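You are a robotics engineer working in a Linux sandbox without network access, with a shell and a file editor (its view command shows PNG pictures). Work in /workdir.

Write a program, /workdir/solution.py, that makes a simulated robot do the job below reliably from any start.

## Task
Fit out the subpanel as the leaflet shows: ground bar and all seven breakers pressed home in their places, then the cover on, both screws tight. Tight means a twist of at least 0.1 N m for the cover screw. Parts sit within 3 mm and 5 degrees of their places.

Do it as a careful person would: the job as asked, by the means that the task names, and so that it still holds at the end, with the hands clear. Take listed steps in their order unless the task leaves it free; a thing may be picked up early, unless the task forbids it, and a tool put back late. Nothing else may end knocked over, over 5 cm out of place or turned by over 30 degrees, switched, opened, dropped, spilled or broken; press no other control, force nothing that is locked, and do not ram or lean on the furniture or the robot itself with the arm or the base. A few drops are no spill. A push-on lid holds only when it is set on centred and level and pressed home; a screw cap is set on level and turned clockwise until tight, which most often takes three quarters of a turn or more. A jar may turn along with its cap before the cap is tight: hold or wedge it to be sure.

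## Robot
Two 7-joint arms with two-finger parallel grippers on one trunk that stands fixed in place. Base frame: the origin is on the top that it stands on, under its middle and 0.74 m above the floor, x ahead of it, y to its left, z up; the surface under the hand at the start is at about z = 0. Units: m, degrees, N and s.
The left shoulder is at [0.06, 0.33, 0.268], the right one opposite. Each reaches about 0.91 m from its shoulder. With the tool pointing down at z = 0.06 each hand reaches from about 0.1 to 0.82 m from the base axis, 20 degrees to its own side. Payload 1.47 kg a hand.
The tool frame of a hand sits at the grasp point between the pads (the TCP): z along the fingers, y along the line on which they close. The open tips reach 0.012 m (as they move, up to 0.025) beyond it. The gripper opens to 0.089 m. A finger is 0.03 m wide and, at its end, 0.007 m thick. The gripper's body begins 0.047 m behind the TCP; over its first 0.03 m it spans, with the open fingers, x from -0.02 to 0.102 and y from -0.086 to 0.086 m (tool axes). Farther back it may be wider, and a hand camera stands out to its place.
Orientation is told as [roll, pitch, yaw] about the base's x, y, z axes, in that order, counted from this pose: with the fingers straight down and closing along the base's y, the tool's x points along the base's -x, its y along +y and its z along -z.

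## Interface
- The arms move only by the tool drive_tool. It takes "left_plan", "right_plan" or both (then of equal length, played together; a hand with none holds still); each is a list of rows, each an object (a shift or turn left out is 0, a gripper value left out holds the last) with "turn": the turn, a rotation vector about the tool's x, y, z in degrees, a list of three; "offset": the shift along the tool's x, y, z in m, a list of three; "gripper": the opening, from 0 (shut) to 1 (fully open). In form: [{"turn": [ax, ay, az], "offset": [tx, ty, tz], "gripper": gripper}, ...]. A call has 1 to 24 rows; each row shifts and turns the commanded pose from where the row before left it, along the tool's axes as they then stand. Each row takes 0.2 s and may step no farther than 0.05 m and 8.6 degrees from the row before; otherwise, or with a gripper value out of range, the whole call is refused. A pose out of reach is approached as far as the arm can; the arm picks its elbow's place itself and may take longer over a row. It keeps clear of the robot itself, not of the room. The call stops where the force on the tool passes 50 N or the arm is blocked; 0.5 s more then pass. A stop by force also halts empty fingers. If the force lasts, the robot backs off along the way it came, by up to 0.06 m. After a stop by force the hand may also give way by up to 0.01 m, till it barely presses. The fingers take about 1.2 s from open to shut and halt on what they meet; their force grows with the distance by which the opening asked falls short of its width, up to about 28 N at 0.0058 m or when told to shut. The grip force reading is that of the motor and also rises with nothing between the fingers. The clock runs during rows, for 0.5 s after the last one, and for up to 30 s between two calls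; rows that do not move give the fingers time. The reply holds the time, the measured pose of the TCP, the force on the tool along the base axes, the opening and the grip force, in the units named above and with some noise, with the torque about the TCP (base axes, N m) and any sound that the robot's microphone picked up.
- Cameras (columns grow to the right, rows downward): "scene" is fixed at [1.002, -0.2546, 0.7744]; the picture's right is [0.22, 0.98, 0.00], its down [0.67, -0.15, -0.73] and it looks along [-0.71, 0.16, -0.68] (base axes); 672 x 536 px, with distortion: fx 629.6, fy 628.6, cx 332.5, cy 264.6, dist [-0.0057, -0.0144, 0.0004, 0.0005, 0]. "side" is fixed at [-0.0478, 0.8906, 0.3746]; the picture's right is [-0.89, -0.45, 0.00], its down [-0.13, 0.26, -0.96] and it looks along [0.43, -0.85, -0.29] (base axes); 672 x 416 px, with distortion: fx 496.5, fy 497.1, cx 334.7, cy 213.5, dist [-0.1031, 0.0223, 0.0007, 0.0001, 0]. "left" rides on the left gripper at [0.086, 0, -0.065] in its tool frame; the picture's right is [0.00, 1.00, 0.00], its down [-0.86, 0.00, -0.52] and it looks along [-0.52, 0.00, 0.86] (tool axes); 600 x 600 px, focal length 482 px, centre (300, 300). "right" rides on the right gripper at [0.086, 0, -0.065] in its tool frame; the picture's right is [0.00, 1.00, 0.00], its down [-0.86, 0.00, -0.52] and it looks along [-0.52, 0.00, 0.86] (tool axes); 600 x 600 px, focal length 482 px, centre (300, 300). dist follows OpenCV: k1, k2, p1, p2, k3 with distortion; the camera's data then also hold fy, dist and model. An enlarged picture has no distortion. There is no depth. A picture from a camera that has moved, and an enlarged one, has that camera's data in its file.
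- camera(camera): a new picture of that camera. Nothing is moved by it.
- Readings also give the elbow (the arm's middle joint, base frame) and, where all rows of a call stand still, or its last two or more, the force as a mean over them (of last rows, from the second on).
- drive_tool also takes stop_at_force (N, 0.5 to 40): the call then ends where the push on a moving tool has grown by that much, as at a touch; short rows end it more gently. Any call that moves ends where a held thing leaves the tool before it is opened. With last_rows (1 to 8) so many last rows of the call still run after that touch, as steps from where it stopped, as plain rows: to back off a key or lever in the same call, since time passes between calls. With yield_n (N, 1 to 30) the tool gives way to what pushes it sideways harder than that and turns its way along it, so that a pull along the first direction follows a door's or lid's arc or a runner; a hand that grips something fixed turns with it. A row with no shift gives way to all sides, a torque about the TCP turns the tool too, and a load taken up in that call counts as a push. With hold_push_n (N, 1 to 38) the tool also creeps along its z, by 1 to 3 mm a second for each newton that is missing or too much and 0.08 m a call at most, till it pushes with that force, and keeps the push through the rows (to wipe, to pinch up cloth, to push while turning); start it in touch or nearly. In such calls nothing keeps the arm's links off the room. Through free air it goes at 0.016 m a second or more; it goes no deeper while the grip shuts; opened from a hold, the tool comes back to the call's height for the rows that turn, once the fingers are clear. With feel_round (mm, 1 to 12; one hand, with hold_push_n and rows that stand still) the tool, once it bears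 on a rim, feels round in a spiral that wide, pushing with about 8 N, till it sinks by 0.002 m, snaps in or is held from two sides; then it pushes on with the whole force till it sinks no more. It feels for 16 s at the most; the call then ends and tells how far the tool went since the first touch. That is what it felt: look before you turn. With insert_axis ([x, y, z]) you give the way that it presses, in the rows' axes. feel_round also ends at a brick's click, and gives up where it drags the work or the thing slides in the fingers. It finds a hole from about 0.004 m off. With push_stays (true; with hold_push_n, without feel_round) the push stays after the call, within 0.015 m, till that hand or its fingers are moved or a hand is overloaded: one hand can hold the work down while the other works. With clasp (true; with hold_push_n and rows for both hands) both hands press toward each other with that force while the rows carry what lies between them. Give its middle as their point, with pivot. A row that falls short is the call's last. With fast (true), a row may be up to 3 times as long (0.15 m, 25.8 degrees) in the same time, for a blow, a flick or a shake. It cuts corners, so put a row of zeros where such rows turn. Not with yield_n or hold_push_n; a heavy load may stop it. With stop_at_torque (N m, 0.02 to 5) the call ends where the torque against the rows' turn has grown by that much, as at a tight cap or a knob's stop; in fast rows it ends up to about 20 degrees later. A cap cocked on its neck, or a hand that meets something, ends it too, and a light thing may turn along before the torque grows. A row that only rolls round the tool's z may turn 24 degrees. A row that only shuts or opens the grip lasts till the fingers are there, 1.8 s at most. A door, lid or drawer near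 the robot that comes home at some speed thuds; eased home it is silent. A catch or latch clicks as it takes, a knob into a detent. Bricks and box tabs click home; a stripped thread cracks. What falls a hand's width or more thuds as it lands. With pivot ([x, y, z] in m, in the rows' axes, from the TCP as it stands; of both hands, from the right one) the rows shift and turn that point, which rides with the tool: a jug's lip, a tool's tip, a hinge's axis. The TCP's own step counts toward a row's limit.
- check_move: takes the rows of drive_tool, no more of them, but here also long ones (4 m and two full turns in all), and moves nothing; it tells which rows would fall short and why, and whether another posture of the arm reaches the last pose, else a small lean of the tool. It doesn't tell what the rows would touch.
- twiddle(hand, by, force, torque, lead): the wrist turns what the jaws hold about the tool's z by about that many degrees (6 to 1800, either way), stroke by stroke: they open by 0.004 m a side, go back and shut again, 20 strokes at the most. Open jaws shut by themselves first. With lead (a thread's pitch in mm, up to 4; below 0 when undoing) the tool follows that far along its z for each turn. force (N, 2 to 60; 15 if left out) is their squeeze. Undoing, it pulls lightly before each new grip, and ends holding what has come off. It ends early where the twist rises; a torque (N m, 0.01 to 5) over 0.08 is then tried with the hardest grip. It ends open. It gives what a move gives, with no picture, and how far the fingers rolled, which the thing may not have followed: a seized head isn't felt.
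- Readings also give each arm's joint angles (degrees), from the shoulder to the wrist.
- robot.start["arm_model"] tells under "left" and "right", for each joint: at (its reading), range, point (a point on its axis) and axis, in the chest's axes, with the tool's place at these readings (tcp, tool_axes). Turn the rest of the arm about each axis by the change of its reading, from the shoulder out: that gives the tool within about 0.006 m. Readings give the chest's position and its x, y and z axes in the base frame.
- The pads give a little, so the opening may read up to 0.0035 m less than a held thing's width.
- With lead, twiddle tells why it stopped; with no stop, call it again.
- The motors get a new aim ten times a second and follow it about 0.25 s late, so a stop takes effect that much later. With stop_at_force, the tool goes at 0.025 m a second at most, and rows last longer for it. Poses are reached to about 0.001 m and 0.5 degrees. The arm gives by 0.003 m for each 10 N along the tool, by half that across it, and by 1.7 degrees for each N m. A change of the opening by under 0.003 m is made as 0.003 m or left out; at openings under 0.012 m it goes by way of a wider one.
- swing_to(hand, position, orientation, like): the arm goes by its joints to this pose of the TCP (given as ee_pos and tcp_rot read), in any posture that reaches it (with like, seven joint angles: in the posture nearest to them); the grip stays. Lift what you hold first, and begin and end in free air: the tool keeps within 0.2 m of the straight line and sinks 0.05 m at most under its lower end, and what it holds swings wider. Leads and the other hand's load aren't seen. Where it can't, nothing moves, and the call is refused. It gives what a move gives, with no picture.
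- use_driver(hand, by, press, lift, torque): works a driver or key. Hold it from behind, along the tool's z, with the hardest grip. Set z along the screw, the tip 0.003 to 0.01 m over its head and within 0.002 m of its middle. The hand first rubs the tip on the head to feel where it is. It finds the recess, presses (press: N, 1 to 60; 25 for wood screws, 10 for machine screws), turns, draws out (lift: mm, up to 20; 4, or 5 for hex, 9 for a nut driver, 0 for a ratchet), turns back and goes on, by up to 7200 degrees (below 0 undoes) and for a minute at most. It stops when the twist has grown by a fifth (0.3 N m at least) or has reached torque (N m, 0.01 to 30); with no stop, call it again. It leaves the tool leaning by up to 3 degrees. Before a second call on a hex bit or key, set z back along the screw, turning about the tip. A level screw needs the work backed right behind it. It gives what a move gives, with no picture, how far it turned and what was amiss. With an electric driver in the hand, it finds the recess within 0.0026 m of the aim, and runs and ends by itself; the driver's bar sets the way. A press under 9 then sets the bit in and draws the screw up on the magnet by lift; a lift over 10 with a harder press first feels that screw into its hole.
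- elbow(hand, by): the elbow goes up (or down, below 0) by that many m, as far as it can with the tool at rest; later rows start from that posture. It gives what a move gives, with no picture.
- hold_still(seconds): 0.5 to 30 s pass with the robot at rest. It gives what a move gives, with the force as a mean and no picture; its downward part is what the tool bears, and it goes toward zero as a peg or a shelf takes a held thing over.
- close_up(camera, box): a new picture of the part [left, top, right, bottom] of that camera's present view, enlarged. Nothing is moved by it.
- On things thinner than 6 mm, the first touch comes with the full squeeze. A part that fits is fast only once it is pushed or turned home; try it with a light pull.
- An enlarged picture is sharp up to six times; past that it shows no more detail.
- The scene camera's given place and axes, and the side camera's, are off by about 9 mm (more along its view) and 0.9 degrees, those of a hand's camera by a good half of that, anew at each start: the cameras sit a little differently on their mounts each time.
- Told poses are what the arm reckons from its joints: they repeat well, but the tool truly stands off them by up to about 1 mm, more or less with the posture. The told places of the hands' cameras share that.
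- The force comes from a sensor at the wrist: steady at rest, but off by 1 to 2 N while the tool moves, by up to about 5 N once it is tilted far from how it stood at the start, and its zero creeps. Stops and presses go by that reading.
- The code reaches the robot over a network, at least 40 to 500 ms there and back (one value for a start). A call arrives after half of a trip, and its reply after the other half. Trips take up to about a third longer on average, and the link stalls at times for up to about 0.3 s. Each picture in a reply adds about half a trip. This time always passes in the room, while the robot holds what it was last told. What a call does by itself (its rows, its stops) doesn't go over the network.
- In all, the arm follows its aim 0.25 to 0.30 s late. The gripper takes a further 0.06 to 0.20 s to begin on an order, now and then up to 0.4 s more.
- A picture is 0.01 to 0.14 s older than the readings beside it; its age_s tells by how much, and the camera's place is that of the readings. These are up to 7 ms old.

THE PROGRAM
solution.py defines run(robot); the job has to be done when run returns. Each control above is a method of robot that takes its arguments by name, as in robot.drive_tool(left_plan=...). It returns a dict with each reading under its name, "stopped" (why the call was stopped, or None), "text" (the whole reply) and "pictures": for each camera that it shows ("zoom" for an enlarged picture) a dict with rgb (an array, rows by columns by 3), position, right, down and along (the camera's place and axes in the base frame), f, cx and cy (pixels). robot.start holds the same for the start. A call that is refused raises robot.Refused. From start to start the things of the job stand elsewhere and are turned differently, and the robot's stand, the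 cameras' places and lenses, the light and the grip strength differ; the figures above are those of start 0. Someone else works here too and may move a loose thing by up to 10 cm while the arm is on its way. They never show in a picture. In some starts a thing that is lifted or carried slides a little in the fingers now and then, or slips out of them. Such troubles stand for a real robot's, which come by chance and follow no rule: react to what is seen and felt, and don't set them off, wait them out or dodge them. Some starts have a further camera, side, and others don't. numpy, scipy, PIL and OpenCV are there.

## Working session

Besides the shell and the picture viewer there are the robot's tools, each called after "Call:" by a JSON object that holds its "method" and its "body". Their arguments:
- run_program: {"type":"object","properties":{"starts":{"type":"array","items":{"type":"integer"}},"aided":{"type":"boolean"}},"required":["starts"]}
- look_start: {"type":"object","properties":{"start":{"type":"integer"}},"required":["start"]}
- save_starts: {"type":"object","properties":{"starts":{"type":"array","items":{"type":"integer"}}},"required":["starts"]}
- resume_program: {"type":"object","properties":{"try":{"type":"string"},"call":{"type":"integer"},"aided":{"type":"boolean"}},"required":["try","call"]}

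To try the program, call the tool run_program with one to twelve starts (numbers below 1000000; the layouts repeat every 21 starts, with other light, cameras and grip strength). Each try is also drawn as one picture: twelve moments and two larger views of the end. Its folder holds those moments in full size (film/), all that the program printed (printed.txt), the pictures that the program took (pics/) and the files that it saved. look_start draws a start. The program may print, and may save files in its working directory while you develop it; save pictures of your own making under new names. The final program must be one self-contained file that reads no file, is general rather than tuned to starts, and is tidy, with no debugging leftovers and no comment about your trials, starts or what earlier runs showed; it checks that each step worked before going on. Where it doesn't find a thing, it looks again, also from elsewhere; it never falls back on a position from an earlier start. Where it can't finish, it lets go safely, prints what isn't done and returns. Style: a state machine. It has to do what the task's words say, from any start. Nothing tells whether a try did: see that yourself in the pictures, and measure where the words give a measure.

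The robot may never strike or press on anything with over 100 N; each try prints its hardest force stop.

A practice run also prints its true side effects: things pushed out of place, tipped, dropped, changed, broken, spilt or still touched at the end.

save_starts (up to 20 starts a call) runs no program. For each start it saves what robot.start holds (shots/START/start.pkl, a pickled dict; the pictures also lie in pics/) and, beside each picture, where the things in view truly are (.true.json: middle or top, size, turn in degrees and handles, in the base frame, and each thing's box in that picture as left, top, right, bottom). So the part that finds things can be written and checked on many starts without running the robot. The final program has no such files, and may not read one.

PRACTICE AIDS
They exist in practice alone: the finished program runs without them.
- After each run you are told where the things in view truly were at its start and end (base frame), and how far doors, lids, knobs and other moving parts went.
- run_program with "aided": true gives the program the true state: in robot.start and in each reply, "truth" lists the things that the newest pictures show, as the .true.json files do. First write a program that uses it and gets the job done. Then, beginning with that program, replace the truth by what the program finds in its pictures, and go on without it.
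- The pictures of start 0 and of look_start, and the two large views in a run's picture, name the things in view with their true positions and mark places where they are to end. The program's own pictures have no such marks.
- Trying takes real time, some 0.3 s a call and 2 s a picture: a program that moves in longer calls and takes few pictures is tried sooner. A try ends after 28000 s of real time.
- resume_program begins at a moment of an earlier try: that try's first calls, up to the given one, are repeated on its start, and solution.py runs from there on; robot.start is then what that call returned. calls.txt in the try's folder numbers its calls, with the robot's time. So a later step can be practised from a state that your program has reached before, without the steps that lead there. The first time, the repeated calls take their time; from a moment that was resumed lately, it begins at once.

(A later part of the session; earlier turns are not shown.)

```bash
cd /workdir && ls && ls dev dev/src runs && wc -l dev/src/*.py dev/*.py
```

```text
dev
pics
runs
shots
solution.py
start0
v
dev:
__pycache__
ba.py
base.py
d1.py
d2.py
d3.py
dims.py
lib.py
mont.py
show.py
src
state3.pkl
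t_bar_cover.py
t_collect.py
t_screw_hand.py
tri.py

dev/src:
10_geometry.py
20_shapes.py
30_arm.py
40_shot.py
45_world.py
50_hand.py
55_mover.py

runs:
003_start0
004_start0
005_start0
006_start0
007_start14
008_start3
009_start3
010_start3
015_start0
015_start1
015_start10
015_start11
015_start2
015_start3
015_start4
015_start5
015_start6
015_start7
015_start8
015_start9
  145 dev/src/10_geometry.py
  186 dev/src/20_shapes.py
  114 dev/src/30_arm.py
  174 dev/src/40_shot.py
   58 dev/src/45_world.py
  115 dev/src/50_hand.py
  142 dev/src/55_mover.py
   43 dev/ba.py
   30 dev/base.py
   21 dev/d1.py
   23 dev/d2.py
   25 dev/d3.py
   61 dev/dims.py
   82 dev/lib.py
   13 dev/mont.py
   10 dev/show.py
   70 dev/t_bar_cover.py
   41 dev/t_collect.py
   45 dev/t_screw_hand.py
   36 dev/tri.py
 1434 total
```

```bash
cd /workdir && cat dev/src/10_geometry.py dev/src/20_shapes.py
```

```text
import functools
import itertools

import cv2
import numpy as np
from scipy.sparse.csgraph import dijkstra
from scipy.spatial.transform import Rotation

MM = 1e-3


# ------------------------------------------------------------------------------------------------
# Poses and boxes. A pose is a 4 x 4 matrix; most helpers also take stacks of them.
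# ------------------------------------------------------------------------------------------------

def pose(rotation=None, position=(0, 0, 0)):
    T = np.eye(4)
    if rotation is not None:
        T[:3, :3] = rotation
    T[:3, 3] = position
    return T


def shift(x=0.0, y=0.0, z=0.0):
    return pose(None, (x, y, z))


def turn(axis, degrees):
    return pose(Rotation.from_euler(axis, degrees, degrees=True).as_matrix())


def nudge(step):
    """The pose of a small step: three shifts, then a rotation vector in radians."""
    return pose(Rotation.from_rotvec(step[3:]).as_matrix(), step[:3])


def inverse(T):
    return np.linalg.inv(T)


def apply(T, points):
    return np.asarray(points) @ T[:3, :3].T + T[:3, 3]


def raised(T, height):
    return shift(z=height) @ T


def heading(vector):
    return float(np.degrees(np.arctan2(vector[1], vector[0])))


def angle_between(A, B):
    cosine = (np.trace(A[:3, :3].T @ B[:3, :3]) - 1) / 2
    return float(np.degrees(np.arccos(np.clip(cosine, -1, 1))))


def distance(A, B):
    return float(np.linalg.norm(A[:3, 3] - B[:3, 3]))


def tilt_of(T):
    """Degrees between a pose's z axis and the vertical."""
    return float(np.degrees(np.arccos(np.clip(T[2, 2], -1, 1))))


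def between(A, B, share):
    spin = Rotation.from_matrix(A[:3, :3].T @ B[:3, :3]).as_rotvec()
    return pose(A[:3, :3] @ Rotation.from_rotvec(spin * share).as_matrix(),
                A[:3, 3] + share * (B[:3, 3] - A[:3, 3]))


DOWN = np.diag([-1.0, 1.0, -1.0, 1.0])     # the tool pointing down at zero roll, pitch and yaw
CORNERS = np.array(list(itertools.product((0, 1), repeat=3)))


def box_mm(x0, x1, y0, y1, z0, z1):
    return np.array([[x0, y0, z0], [x1, y1, z1]], float) * MM


def corners_of(boxes):
    """The eight corners of each box, given as [low, high]."""
    boxes = np.asarray(boxes)
    return boxes[..., :1, :] + CORNERS * (boxes[..., 1:, :] - boxes[..., :1, :])


class Solids:
    """A set of boxes, each standing at its own pose."""

    def __init__(self, items=()):
        items = [(T, box) for T, boxes in items for box in boxes]
        self.axes = np.array([T[:3, :3] for T, _ in items]).reshape(-1, 3, 3)
        self.centre = np.array([apply(T, box.mean(0)) for T, box in items]).reshape(-1, 3)
        self.half = np.array([(box[1] - box[0]) / 2 for _, box in items]).reshape(-1, 3)

    def gap_to_points(self, points):
        """Distance from each point to the nearest box."""
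        if not len(self.half):
            return np.full(points.shape[:-1], np.inf)
        flat = points.reshape(-1, 3)
        local = flat @ self.axes - np.einsum("mi,mij->mj", self.centre, self.axes)[:, None]
        outside = np.maximum(np.abs(local) - self.half[:, None], 0)
        return np.sqrt((outside ** 2).sum(-1).min(0)).reshape(points.shape[:-1])

    def gap_to_boxes(self, poses, boxes, enough=0.04):
        """Least gap, by separating axes, between these solids and `boxes` at each of `poses`."""
        gaps = np.full((len(poses), len(boxes)), enough)
        if not len(self.half):
            return gaps
        half = (boxes[:, 1] - boxes[:, 0]) / 2
        centre = np.einsum("nij,kj->nki", poses[:, :3, :3], boxes.mean(1)) + poses[:, None, :3, 3]
        local = centre.reshape(-1, 3) @ self.axes - np.einsum("mi,mij->mj", self.centre, self.axes)[:, None]
        rough = np.linalg.norm(np.maximum(np.abs(local) - self.half[:, None], 0), axis=-1)
        m, n, k = np.nonzero(rough.reshape(-1, *gaps.shape) < np.linalg.norm(half, axis=1) + enough)
        if not len(m):
            return gaps
        t = local.reshape(len(self.half), *gaps.shape, 3)[m, n, k]
        R = self.axes[m].transpose(0, 2, 1) @ poses[n, :3, :3]
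        size, a, b = np.abs(R), self.half[m], half[k]
        best = np.maximum((np.abs(t) - a - np.einsum("pij,pj->pi", size, b)).max(1),
                          (np.abs(np.einsum("pi,pij->pj", t, R)) - b - np.einsum("pi,pij->pj", a, size)).max(1))
        for i, j in itertools.product(range(3), repeat=2):
            i1, i2, j1, j2 = (i + 1) % 3, (i + 2) % 3, (j + 1) % 3, (j + 2) % 3
            apart = (np.abs(t[:, i2] * R[:, i1, j] - t[:, i1] * R[:, i2, j])
                     - a[:, i1] * size[:, i2, j] - a[:, i2] * size[:, i1, j]
                     - b[:, j1] * size[:, i, j2] - b[:, j2] * size[:, i, j1])
            length = np.hypot(R[:, i1, j], R[:, i2, j])
            best = np.maximum(best, np.where(length > 0.05, apart / np.maximum(length, 0.05), -1.0))
        np.minimum.at(gaps, (n, k), best)
        return gaps

    def hide(self, points, eye, slack=0.0003):
        """Which of the points a box hides from the eye."""
        if not len(self.half):
            return np.zeros(len(points), bool)
        offset = np.einsum("mi,mij->mj", self.centre, self.axes)[:, None]
        start = points @ self.axes - offset
        ray = (eye - points) @ self.axes
        ray[np.abs(ray) < 1e-9] = 1e-9
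        half = np.maximum(self.half[:, None] - slack, 1e-5)
        a, b = (-half - start) / ray, (half - start) / ray
        enter, leave = np.minimum(a, b).max(-1), np.maximum(a, b).min(-1)
        return ((enter < leave) & (leave > 0) & (enter < 1)).any(0)


# ------------------------------------------------------------------------------------------------
# The shapes of the parts and of the hand. Each part's frame is that of the panel once it is fitted:
# x towards the slot numbers, y towards slot 1, z up from the part's underside.
# ------------------------------------------------------------------------------------------------

def line_marks(a, b, spacing, bright=(0, 0, 0)):
    """Rows of [point, direction, way to the brighter side] along a straight edge."""
    a, b = np.asarray(a, float), np.asarray(b, float)
    length = np.linalg.norm(b - a)
    count = max(2, int(length / spacing))
    points = a + ((np.arange(count) + 1) / (count + 1))[:, None] * (b - a)
    return np.hstack([points, np.tile(np.r_[(b - a) / length, bright], (count, 1))])


def rectangle_marks(x0, x1, y0, y1, z, spacing, inside=0):
    """A level rectangle (mm) whose inside is brighter (1), darker (-1) or either (0)."""
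    corner = np.array([(x0, y0, z), (x1, y0, z), (x1, y1, z), (x0, y1, z)]) * MM
    inward = np.array([(0, 1, 0), (-1, 0, 0), (0, -1, 0), (1, 0, 0)])
    return np.vstack([line_marks(corner[i], corner[(i + 1) % 4], spacing * MM, inside * inward[i])
                      for i in range(4)])


def circle_marks(x, y, z, radius, count, inside=0):
    angle = np.arange(count) * 2 * np.pi / count
    outward = np.c_[np.cos(angle), np.sin(angle), 0 * angle]
    return np.hstack([(np.array([x, y, z]) + radius * outward) * MM,
                      np.cross((0, 0, 1), outward), -inside * outward])


def box_marks(box, spacing):
    corner = corners_of(box)
    return np.vstack([line_marks(corner[i], corner[j], spacing * MM)
                      for i, j in itertools.combinations(range(8), 2) if i ^ j in (1, 2, 4)])


UPWARD = {"+z": np.eye(4), "-z": turn("x", 180), "+y": turn("x", 90), "-y": turn("x", -90),
          "+x": turn("y", -90), "-x": turn("y", 90)}


class Shape:
    """The boxes that a thing fills, their colours, and the edges by which it is located."""

    def __init__(self, boxes, marks=(np.zeros((0, 9)),), colours=()):
        self.boxes = np.array(boxes)
        self.marks = np.vstack(marks)
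        self.colours = colours
        self.bounds = np.array([self.boxes[:, 0].min(0), self.boxes[:, 1].max(0)])
        self.middle = self.bounds.mean(0)

    def marks_from(self, eye):
        """The marks to use when the shape is seen from `eye`, given in its own frame."""
        return self.marks

    def resting(self, up, x=0.0, y=0.0, yaw=0.0, floor=0.0):
        """The pose with the named axis ("+z", "-y", ...) upward and the middle above (x, y)."""
        tipped = UPWARD[up] @ shift(*-self.middle)
        return shift(x, y, floor - apply(tipped, corners_of(self.bounds))[:, 2].min()) @ turn("z", yaw) @ tipped


class ScrewShape(Shape):
    """A shank and a head, both round, so its marks are its outline as seen."""

    PARTS = ((2.8 * MM, 0.0, 20 * MM), (5.5 * MM, 20 * MM, 24 * MM))     # radius, from z, to z

    def __init__(self):
        super().__init__([box_mm(-2.4, 2.4, -2.4, 2.4, 0, 20), box_mm(-4.6, 4.6, -4.6, 4.6, 20, 24)],
                         colours=("grey", "grey"))

    def marks_from(self, eye):
        side = np.cross((0, 0, 1), eye)
        side /= np.linalg.norm(side)
        marks = []
        for radius, low, high in self.PARTS:
            for way in (side, -side):
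                marks.append(line_marks(radius * way + (0, 0, low), radius * way + (0, 0, high), 0.7 * MM, -way))
            for z, outward in ((low, -1), (high, 1)):
                ring = circle_marks(0, 0, z / MM, radius / MM - 0.5, 32, 1)
                facing = outward * (eye[2] - z) > 0
                ring = ring[(ring[:, :2] @ eye[:2] < 0) == facing]
                if not (z == high and low == 0):
                    ring[:, 6:] = (0, 0, -outward)
                    marks.append(ring)
        return np.vstack(marks)

    def resting(self, up, x=0.0, y=0.0, yaw=0.0, floor=0.0):
        """Lying on the edge of its head and on its tip, with the head towards `yaw`."""
        return shift(x, y, floor + 4.25 * MM) @ turn("z", yaw) @ turn("y", 81.3) @ shift(*-self.middle)


class BarShape(Shape):
    """Its faces mirror the bench when seen at a slant, so only the one that faces the eye is used."""

    def marks_from(self, eye):
        offset = eye - self.middle
        axis = np.argmax(np.abs(offset) * (1.0, 0.5, 1.0))
        level = self.bounds[int(offset[axis] > 0), axis]
        return self.marks[np.abs(self.marks[:, axis] - level) < 1e-6]


def breaker_shape(colour, poles):
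    half = 12.3 + 14.0 * (poles - 1)
    toggle = 6.0 + 14.0 * (poles - 1)
    boxes = [box_mm(-37, 37, -half, half, 0, 45), box_mm(-20, 20, -half, half, 45, 59.8),
             box_mm(-11.8, -4.2, -toggle, toggle, 59.8, 69.7)]
    dots = [circle_marks(-29, 28 * (pole - (poles - 1) / 2), 45, 1.7, 6, 1) for pole in range(poles)]
    marks = [box_marks(box, spacing) for box, spacing in zip(boxes, (4, 3, 3))]
    return Shape(boxes, marks + dots, ("dark", colour, "dark"))


SLOT_PITCH = 0.028
RIM_HEIGHT = 0.058
BOSSES = ((-0.0685, 0.1245), (0.0685, -0.1245))


def panel_shape():
    walls = [box_mm(-82, -79, -135, 135, 0, 58), box_mm(79, 82, -135, 135, 0, 58),
             box_mm(-82, 82, -135, -132, 0, 58), box_mm(-82, 82, 132, 135, 0, 58)]
    inner = [box_mm(-70, -54, -60, 60, 0, 30), box_mm(-40, -38, -113, 113, 0, 26),
             box_mm(38, 40, -113, 113, 0, 26), box_mm(-79, 79, -132, 132, 0, 3)]
    marks = [rectangle_marks(-82, 82, -135, 135, 58, 8), rectangle_marks(-79, 79, -132, 132, 58, 8, -1)]
    for x, y in np.array(BOSSES) / MM:
        inner.append(box_mm(x - 6, x + 6, y - 6, y + 6, 0, 58))
        marks += [circle_marks(x, y, 58, 7.9, 12, 1), circle_marks(x, y, 58, 2.1, 8, -1)]
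    marks += [circle_marks(-62, y, 38, 2.1, 8, 1) for y in (-40, 40)]
    marks += [rectangle_marks(47.3, 60.0, y - 6.15, y + 6.15, y * 0 + 3.5, 5, 1) for y in np.arange(-98, 99, 28)]
    return Shape(walls + inner, marks)


def cover_shape():
    plate = [box_mm(-86, -21.7, -139, 139, 0, 2), box_mm(21.7, 86, -139, 139, 0, 2),
             box_mm(-22, 22, -139, -112.5, 0, 2), box_mm(-22, 22, 112.5, 139, 0, 2)]
    knob = box_mm(38.4, 51.4, -27.3, 27.3, 2, 21)
    marks = [rectangle_marks(-86, 86, -139, 139, 2, 8), rectangle_marks(-21.7, 21.7, -112.5, 112.5, 2, 8),
             rectangle_marks(-57, -28.8, -112.3, 112.3, 2, 8, 1), box_marks(knob, 5)]
    marks += [rectangle_marks(x - 4.1, x + 4.1, y - 4.1, y + 4.1, 2, 3) for x, y in np.array(BOSSES) / MM]
    return Shape(plate + [knob], marks, ("grey",) * 4 + ("dark",))


LEAFLET_LEAN = 29.8      # degrees from upright; its frame lies in its face, z up the face and x into it


def leaflet_shape():
    board = box_mm(0, 4, -210, 210, 0, 304)
    return Shape([board, box_mm(0, 60, -210, 210, 0, 290)], [box_marks(box_mm(0, 0.1, -210, 210, 0, 304), 8)],
                 ("grey", None))


BAR_BOX = box_mm(-6, 6, -55, 55, 0, 16)
SHAPES = {
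    "panel": panel_shape(),
    "leaflet": leaflet_shape(),
    "cover": cover_shape(),
    "screw": ScrewShape(),
    "bar": BarShape([BAR_BOX], [box_marks(BAR_BOX, 3)], ("grey",)),
    "red": breaker_shape("red", 2),
    "yellow": breaker_shape("yellow", 1),
    "blue": breaker_shape("blue", 1),
    "green": breaker_shape("green", 1),
}

OPEN = 0.0889
CAMERA_MOUNT = pose(np.array([[0, 1, 0], [-0.8567, 0, -0.5158], [-0.5158, 0, 0.8567]]).T, (0.086, 0, -0.065))
CAMERA_LEAN = 31.05      # degrees between the camera's axis and the tool's


def tip_reach(opening):
    """How far the finger tips reach beyond the TCP: the fingers swing on 55 mm links."""
    return float(np.sqrt(0.055 ** 2 - (opening / 2 - 0.009) ** 2) - 0.0299)


def finger_boxes(opening):
    w, tip = opening / 2 / MM, tip_reach(opening) / MM
    right = [box_mm(-15.5, 15.5, w, w + 7, tip - 20, tip), box_mm(-15.5, 15.5, w, w + 12, tip - 42, tip - 20),
             box_mm(-16, 16, w, w + 24, tip - 52, tip - 42), box_mm(-18, 18, 10, max(w + 42, 58), -100, tip - 52)]
    return np.array(right + [box[::-1] * (0, -1, 0) + box * (1, 0, 1) for box in right])


HAND_BODY = np.array([box_mm(-26, 26, -48, 48, -77, -47), box_mm(-38, 38, -52, 52, -155, -77),
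                      box_mm(-56, -20, -20, 20, -118, -70), box_mm(68, 104, -17, 17, -92, -52),
                      box_mm(30, 75, -6, 6, -128, -80), box_mm(-46, 46, -56, 56, -215, -155)])


def hand_boxes(opening):
    return np.vstack([finger_boxes(opening), HAND_BODY])
```

```bash
cd /workdir && cat dev/src/30_arm.py dev/src/40_shot.py dev/src/45_world.py
```

```text
# ------------------------------------------------------------------------------------------------
# Arm kinematics, for many postures at once. Joint angles are in radians.
# ------------------------------------------------------------------------------------------------

def skew(v):
    return np.array([[0, -v[2], v[1]], [v[2], 0, -v[0]], [-v[1], v[0], 0]])


class Arm:
    def __init__(self, name, start):
        model = start["arm_model"][name]
        chest = pose(np.array(start["chest axes"], float).T, start["chest position"])
        self.name = name
        self.reference = np.radians(model["at"])
        self.limits = np.radians(model["range"])
        self.points = apply(chest, model["point"])
        self.axes = np.array(model["axis"]) @ chest[:3, :3].T
        self.axes /= np.linalg.norm(self.axes, axis=1, keepdims=True)
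        self.skews = np.array([skew(axis) for axis in self.axes])
        self.tool = chest @ pose(Rotation.from_matrix(np.array(model["tool_axes"]).T).as_matrix(), model["tcp"])
        self.shoulder = self.points[0]
        self.handed = np.sign(self.axes[0, 2])
        self.ball_link, self.ball_centre, self.ball_radius = self._balls()

    def _balls(self):
        """Balls that enclose the links from the shoulder to the flange."""
        shoulder, _, upper, elbow, wrist, _, flange = self.points
        forearm = wrist + self.axes[4] * ((elbow - wrist) @ self.axes[4])
        knuckle = flange + self.axes[6] * ((wrist - flange) @ self.axes[6])
        balls = [(1, shoulder + share * (upper - shoulder), 0.075) for share in (0.0, 0.35, 0.7)]
        balls += [(2, elbow, 0.095)]
        balls += [(3, forearm + share * (wrist - forearm), 0.062) for share in (0.1, 0.33, 0.56, 0.78)]
        balls += [(4, wrist, 0.07), (5, knuckle, 0.058), (5, (knuckle + flange) / 2, 0.052)]
        return tuple(np.array(column) for column in zip(*balls))

    def _links(self, q):
        """Rotation and shift of each link from the reference posture."""
        change = q - self.reference
        R, p = np.broadcast_to(np.eye(3), (len(q), 3, 3)), np.zeros((len(q), 3))
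        rotations, shifts = [], []
        for K, point, angle in zip(self.skews, self.points, change.T):
            own = np.eye(3) + np.sin(angle)[:, None, None] * K + (1 - np.cos(angle))[:, None, None] * (K @ K)
            turned = R @ own
            R, p = turned, p + R @ point - turned @ point
            rotations.append(R)
            shifts.append(p)
        return np.stack(rotations, 1), np.stack(shifts, 1)

    def _tool_of(self, R, p):
        T = np.tile(np.eye(4), (len(R), 1, 1))
        T[:, :3, :3] = R[:, 6] @ self.tool[:3, :3]
        T[:, :3, 3] = R[:, 6] @ self.tool[:3, 3] + p[:, 6]
        return T

    def layout(self, q):
        """The tool's poses and the centres of the arm's balls."""
        R, p = self._links(q)
        balls = np.einsum("nkij,kj->nki", R[:, self.ball_link], self.ball_centre) + p[:, self.ball_link]
        return self._tool_of(R, p), balls

    def solve(self, targets, q, rounds=25):
        """Damped least squares from the postures q. Gives the postures and which of them got there."""
        low, high = self.limits.T
        for step in range(rounds + 1):
            R, p = self._links(q)
            T = self._tool_of(R, p)
            twist = Rotation.from_matrix(targets[:, :3, :3] @ T[:, :3, :3].transpose(0, 2, 1)).as_rotvec()
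            error = np.hstack([targets[:, :3, 3] - T[:, :3, 3], 0.25 * twist])
            size = np.linalg.norm(error, axis=1)
            if step == rounds or size.max() < 1e-4:
                return q, size < 5e-4
            axes = np.einsum("nkij,kj->nki", R, self.axes)
            points = np.einsum("nkij,kj->nki", R, self.points) + p
            J = np.concatenate([np.cross(axes, T[:, None, :3, 3] - points), 0.25 * axes], axis=2)
            damping = (1e-5 + 0.05 * size ** 2)[:, None, None] * np.eye(6)
            move = (J @ np.linalg.solve(J.transpose(0, 2, 1) @ J + damping, error[..., None]))[..., 0]
            move *= np.minimum(1, 0.5 / np.maximum(np.abs(move).max(1, keepdims=True), 1e-9))
            q = q + move
            q[:, ::2] = (q[:, ::2] + np.pi) % (2 * np.pi) - np.pi
            q[:, 1::2] = np.clip(q[:, 1::2], low[1::2], high[1::2])

    def seeds(self, targets, swivel, flipped=False):
        """Elbow-up postures that nearly reach the targets, with the upper arm rolled by `swivel`."""
        upper, fore = 0.2977, 0.3512
        wrist = targets[:, :3, 3] - 0.247 * targets[:, :3, 2] - self.shoulder
        out = np.maximum(np.hypot(wrist[:, 0], wrist[:, 1]) + 0.06 * targets[:, 2, 2], 0.05)
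        span = np.clip(np.hypot(out, wrist[:, 2]), 0.12, 0.63)
        bend = np.arccos((upper ** 2 + fore ** 2 - span ** 2) / (2 * upper * fore))
        lift = np.arccos((upper ** 2 + span ** 2 - fore ** 2) / (2 * upper * span))
        q = np.zeros((len(targets), 7))
        q[:, 0] = np.arctan2(wrist[:, 1], wrist[:, 0]) - swivel
        q[:, 1] = np.pi / 2 - np.arctan2(wrist[:, 2], out) - lift - 0.177
        q[:, 2] = swivel
        q[:, 3] = np.pi + 0.4 - bend
        forearm = (Rotation.from_euler("ZYZ", q[:, :3]) * Rotation.from_rotvec(q[:, 3:4] * (0, 1, 0))).as_matrix()
        rest = forearm.transpose(0, 2, 1) @ targets[:, :3, :3] * (-1, -1, 1)
        q[:, 4] = np.arctan2(rest[:, 1, 2], rest[:, 0, 2])
        q[:, 5] = np.arccos(np.clip(rest[:, 2, 2], -1, 1))
        q[:, 6] = np.arctan2(rest[:, 2, 1], -rest[:, 2, 0])
        if flipped:
            q[:, 4:] = q[:, 4:] * (1, -1, 1) + (np.pi, 0, np.pi)
        q[:, ::2] = (q[:, ::2] * self.handed + np.pi) % (2 * np.pi) - np.pi
        return q

    def strain(self, q):
        """How awkward postures are: twisted, near a limit or near a singularity. Infinite if unusable."""
        room = np.degrees(np.minimum(q - self.limits[:, 0], self.limits[:, 1] - q)).min(1)
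        elbow, wrist = np.degrees(q[:, 3]), np.degrees(np.abs(q[:, 5]))
        cost = (0.25 * q[:, 2] ** 2 + 0.2 * q[:, 4] ** 2 + 0.03 * q[:, 6] ** 2 + 0.5 * (q[:, 5] < 0)
                + (np.maximum(25 - room, 0) / 15) ** 2 + (np.maximum(60 - elbow, 0) / 20) ** 2
                + (np.maximum(25 - wrist, 0) / 15) ** 2)
        return np.where((room > 6) & (elbow > 33) & (wrist > 8), cost, np.inf)


# ------------------------------------------------------------------------------------------------
# Pictures, and the fitting of known shapes to their edges
# ------------------------------------------------------------------------------------------------

class Shot:
    """One picture of a hand camera, with the pose of the hand that took it."""

    def __init__(self, picture, hand, tcp, opening):
        told = Rotation.from_matrix(np.array([picture["right"], picture["down"], picture["along"]]).T)
        self.hand = hand
        self.tool = pose(told.as_matrix() @ CAMERA_MOUNT[:3, :3].T, tcp)
        self.opening = opening
        self.rgb = np.asarray(picture["rgb"])
        self.focal = float(picture["f"])
        self.centre = np.array([picture["cx"], picture["cy"]], float)
        self.size = np.array(self.rgb.shape[1::-1])
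        self.soft = cv2.GaussianBlur(np.sqrt(self.rgb.astype(np.float32) + 4), (0, 0), 0.8)
        margin = np.array([[-1.5 * MM], [1.5 * MM]])
        self.fingers = Solids([(self.tool, finger_boxes(opening)[[0, 1, 2, 4, 5, 6]] + margin)])

    def cool(self):
        """Blue over red: high on bare metal and low on wood, in light and in shade alike."""
        level = np.log(cv2.GaussianBlur(self.rgb.astype(np.float32), (0, 0), 2.0) + 10)
        return 20 * (level[..., 2] - level[..., 0])

    @property
    def camera(self):
        return self.tool @ self.hand.mount

    def project(self, points):
        camera = self.camera
        local = (np.asarray(points) - camera[:3, 3]) @ camera[:3, :3]
        return local[..., :2] / np.maximum(local[..., 2:], 1e-3) * self.focal + self.centre

    def rays(self, pixels):
        flat = (np.asarray(pixels, float) - self.centre) / self.focal
        return np.concatenate([flat, np.ones_like(flat[..., :1])], -1) @ self.camera[:3, :3].T

    def on_level(self, pixels, height):
        """Where the rays through these pixels meet the level plane at this height."""
        eye, rays = self.camera[:3, 3], self.rays(pixels)
        return eye + rays * ((height - eye[2]) / np.minimum(rays[..., 2:], -0.02))

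    def inside(self, pixels, border=0.0):
        return ((pixels > border) & (pixels < self.size - border)).all(-1)

    def sees(self, points, blockers=None, border=4.0):
        eye = self.camera[:3, 3]
        seen = self.inside(self.project(points), border) & ~self.fingers.hide(points, eye)
        return seen if blockers is None else seen & ~blockers.hide(points, eye)


def sample(image, pixels):
    """Bilinear samples of an image at an array of pixel positions (rows by columns by 2)."""
    grid = (pixels - 0.5).astype(np.float32)
    return cv2.remap(image, grid[..., 0], grid[..., 1], cv2.INTER_LINEAR, borderMode=cv2.BORDER_REPLICATE)


class Edges:
    """The picture edges found near the visible marks of a shape at pose T.

    For each mark: `point` in the base frame, `miss` in pixels, and `slope`, by which the miss
    shrinks when the point moves.
    """

    def __init__(self, shot, shape, T, radius, blockers, image="soft"):
        marks = shape.marks_from(apply(inverse(T), shot.camera[:3, 3]))
        points = apply(T, marks[:, :3])
        seen = shot.sees(points, blockers, radius + 2)
        points, marks = points[seen], marks[seen]
        self.visible = len(points)
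        self.point, self.slope, self.miss = np.zeros((0, 3)), np.zeros((0, 3)), np.zeros(0)
        if not self.visible:
            return
        pixel = shot.project(points)
        moves = np.stack([(shot.project(points + 1e-5 * axis) - pixel) / 1e-5 for axis in np.eye(3)], -1)
        along = np.einsum("nij,nj->ni", moves, marks[:, 3:6] @ T[:3, :3].T)
        along /= np.maximum(np.linalg.norm(along, axis=1, keepdims=True), 1e-9)
        across = along[:, ::-1] * (-1, 1)
        slope = np.einsum("ni,nij->nj", across, moves)
        sign = np.sign(np.einsum("ni,ni->n", slope, marks[:, 6:9] @ T[:3, :3].T))

        steps = np.arange(-radius - 1.0, radius + 1.01, 0.5)
        line = pixel[:, None] + steps[None, :, None] * across[:, None]
        profile = sum(sample(getattr(shot, image), line + side * along[:, None]) for side in (-2, -1, 0, 1, 2)) / 5
        profile = np.atleast_3d(profile)
        change = profile[:, 2:] - profile[:, :-2]
        strength = np.linalg.norm(change, axis=2) * (sign[:, None] * change.sum(2) >= 0)
        left, middle, right = strength[:, :-2], strength[:, 1:-1], strength[:, 2:]
        steps = steps[2:-2]
        peaks = np.where((middle >= left) & (middle > right) & (middle > 0.22), np.sqrt(middle), 0)
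        best = (peaks * np.exp(-0.4 * (steps / radius) ** 2)).argmax(1)
        rows = np.arange(len(best))
        found = peaks[rows, best] > 0
        a, b, c = left[rows, best], middle[rows, best], right[rows, best]
        miss = steps[best] + 0.25 * (a - c) / np.minimum(a - 2 * b + c, -1e-6)
        self.point, self.slope, self.miss = points[found], slope[found], miss[found]

    def rows(self, frame):
        """How each miss shrinks under a small step (shift, turn) of the shape in this frame."""
        slope = self.slope @ frame[:3, :3]
        return np.hstack([slope, np.cross(apply(inverse(frame), self.point), slope)])


def robust_step(rows, miss, so_far, sigma, scale):
    """The step that best explains the misses, given a prior of `sigma` on the whole step."""
    step, weight = np.zeros(len(sigma)), np.ones(len(miss))
    for width in (3.0, 2.0, 1.4, 1.0, 1.0):
        weight = 1 / (1 + ((miss - rows @ step) / (width * scale)) ** 2) ** 2
        weight /= max(scale, 1.0) ** 2
        normal = rows.T @ (rows * weight[:, None]) + np.diag(1 / sigma ** 2)
        step = np.linalg.solve(normal, rows.T @ (weight * miss) - so_far / sigma ** 2)
    return step


def spread(x, y, z, roll, pitch, yaw):
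    """A prior on a step, from mm and degrees."""
    return np.r_[np.array([x, y, z]) * MM, np.radians([roll, pitch, yaw])]


LYING = spread(20, 20, 0.05, 0.02, 0.02, 20)


def fit(shape, T, shots, sigma=LYING, frame=None, radii=(9, 6, 4, 2.5, 2), others=(), image="soft"):
    """Refine a pose by the edges. Gives the pose and the share of visible marks that lie on an edge."""
    frame = shift(*apply(T, shape.middle)) if frame is None else frame
    so_far, share = np.zeros(6), 0.0
    for radius in radii:
        blockers = Solids([(T, shape.boxes), *others])
        edges = [Edges(shot, shape, T, radius, blockers, image) for shot in shots]
        miss = np.concatenate([e.miss for e in edges])
        if len(miss) < 8:
            return T, 0.0
        rows = np.vstack([e.rows(frame) for e in edges])
        step = robust_step(rows, miss, so_far, sigma, max(radius / 3, 0.7))
        so_far += step
        T = frame @ nudge(step) @ inverse(frame) @ T
        share = np.sum(np.abs(miss - rows @ step) < 1.2) / sum(e.visible for e in edges)
    return T, float(share)


def calibrate(hand, panel, shots, others=()):
    """Find how the hand's camera truly sits, and where the panel stands, from several views of it."""
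    shape = SHAPES["panel"]
    sigma = np.r_[spread(20, 20, 0.3, 0.05, 0.05, 10), spread(6, 6, 6, 1, 1, 1),
                  np.tile(spread(0.1, 0.1, 0.1, 0.01, 0.01, 0.01), len(shots))]
    so_far, share = np.zeros(len(sigma)), 0.0
    # Each view is first fitted freely, so that its edges are matched whatever the mount's error.
    loose = spread(8, 8, 8, 1, 1, 2)
    seen = [fit(shape, panel, [shot], loose, radii=(16, 12, 8, 5, 3, 2), others=others) for shot in shots]
    seen = [inverse(shot.camera) @ T for shot, (T, _) in zip(shots, seen)]
    for _ in range(3):
        blocks, misses, visible = [], [], 0
        for k, shot in enumerate(shots):
            T = shot.camera @ seen[k]
            edges = Edges(shot, shape, T, 2, Solids([(T, shape.boxes), *others]))
            own = 12 + 6 * k
            expected = shot.camera @ inverse(nudge(so_far[own:own + 6])) @ inverse(shot.camera) @ panel
            moved = apply(expected @ inverse(T), edges.point) - edges.point
            block = np.zeros((len(edges.miss), len(sigma)))
            block[:, :6] = edges.rows(panel)
            block[:, 6:12] = block[:, own:own + 6] = -edges.rows(shot.camera)
            blocks.append(block)
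            misses.append(edges.miss - np.einsum("ni,ni->n", edges.slope, moved))
            visible += edges.visible
        rows, miss = np.vstack(blocks), np.concatenate(misses)
        step = robust_step(rows, miss, so_far, sigma, max(np.median(np.abs(miss)), 0.7))
        so_far += step
        panel, hand.mount = panel @ nudge(step[:6]), hand.mount @ nudge(step[6:12])
        share = np.sum(np.abs(miss - rows @ step) < 1.2) / max(visible, 1)
    return panel, float(share)


# ------------------------------------------------------------------------------------------------
# What is known of the bench
# ------------------------------------------------------------------------------------------------

class Thing:
    def __init__(self, kind, T):
        self.kind, self.shape, self.T = kind, SHAPES[kind], T

    @property
    def middle(self):
        return apply(self.T, self.shape.middle)

    @property
    def solid(self):
        return self.T, self.shape.boxes


def column(radius, low, high):
    """Three boxes that enclose an upright cylinder (mm)."""
    return np.array([box_mm(-a * radius, a * radius, -b * radius, b * radius, low, high)
                     for a, b in ((1, 0.5), (0.5, 1), (0.87, 0.87))])


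BENCH = (np.eye(4), [box_mm(-400, 1100, -1400, 1400, -100, 0)])
TRUNK = [(np.eye(4), np.vstack([column(50, 0, 75), [box_mm(-110, 85, -30, 30, 70, 125)]])),
         (shift(z=0.1) @ turn("y", -12), column(26, 0, 900))]
ARM_BASE = np.vstack([column(64, 0, 15), column(52, 0, 190), column(80, 190, 340),
                      [box_mm(-105, 0, -35, 35, 0, 75)]])


class World:
    def __init__(self, shoulders):
        self.robot = TRUNK + [(shift(*shoulder[:2]), ARM_BASE) for shoulder in shoulders]
        self.panel = None
        self.leaflet = None
        self.loose = []
        self.fitted = []
        self.clutter = []

    def things(self):
        return [thing for thing in (self.panel, self.leaflet) if thing] + self.fitted + self.loose

    def blockers(self, without=None):
        """What may stand between a camera and the bench."""
        return self.robot + [thing.solid for thing in self.things() if thing is not without]

    def keep_out(self):
        """Space that belongs to the neighbouring work, or that has not been looked at yet."""
        if self.leaflet is None:
            return [box_mm(0, 1100, -1400, 1400, 0, 150), box_mm(470, 1100, -1400, 1400, 0, 270)]
        y = self.panel.middle[1] / MM
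        return [box_mm(730, 1100, -1400, y + 280, 0, 250), box_mm(130, 730, -1400, y - 530, 0, 150),
                box_mm(500, 730, -1400, y - 480, 0, 270)]

    def obstacles(self, without=None):
        return [BENCH, (np.eye(4), self.keep_out() + self.clutter)] + self.blockers(without)
```

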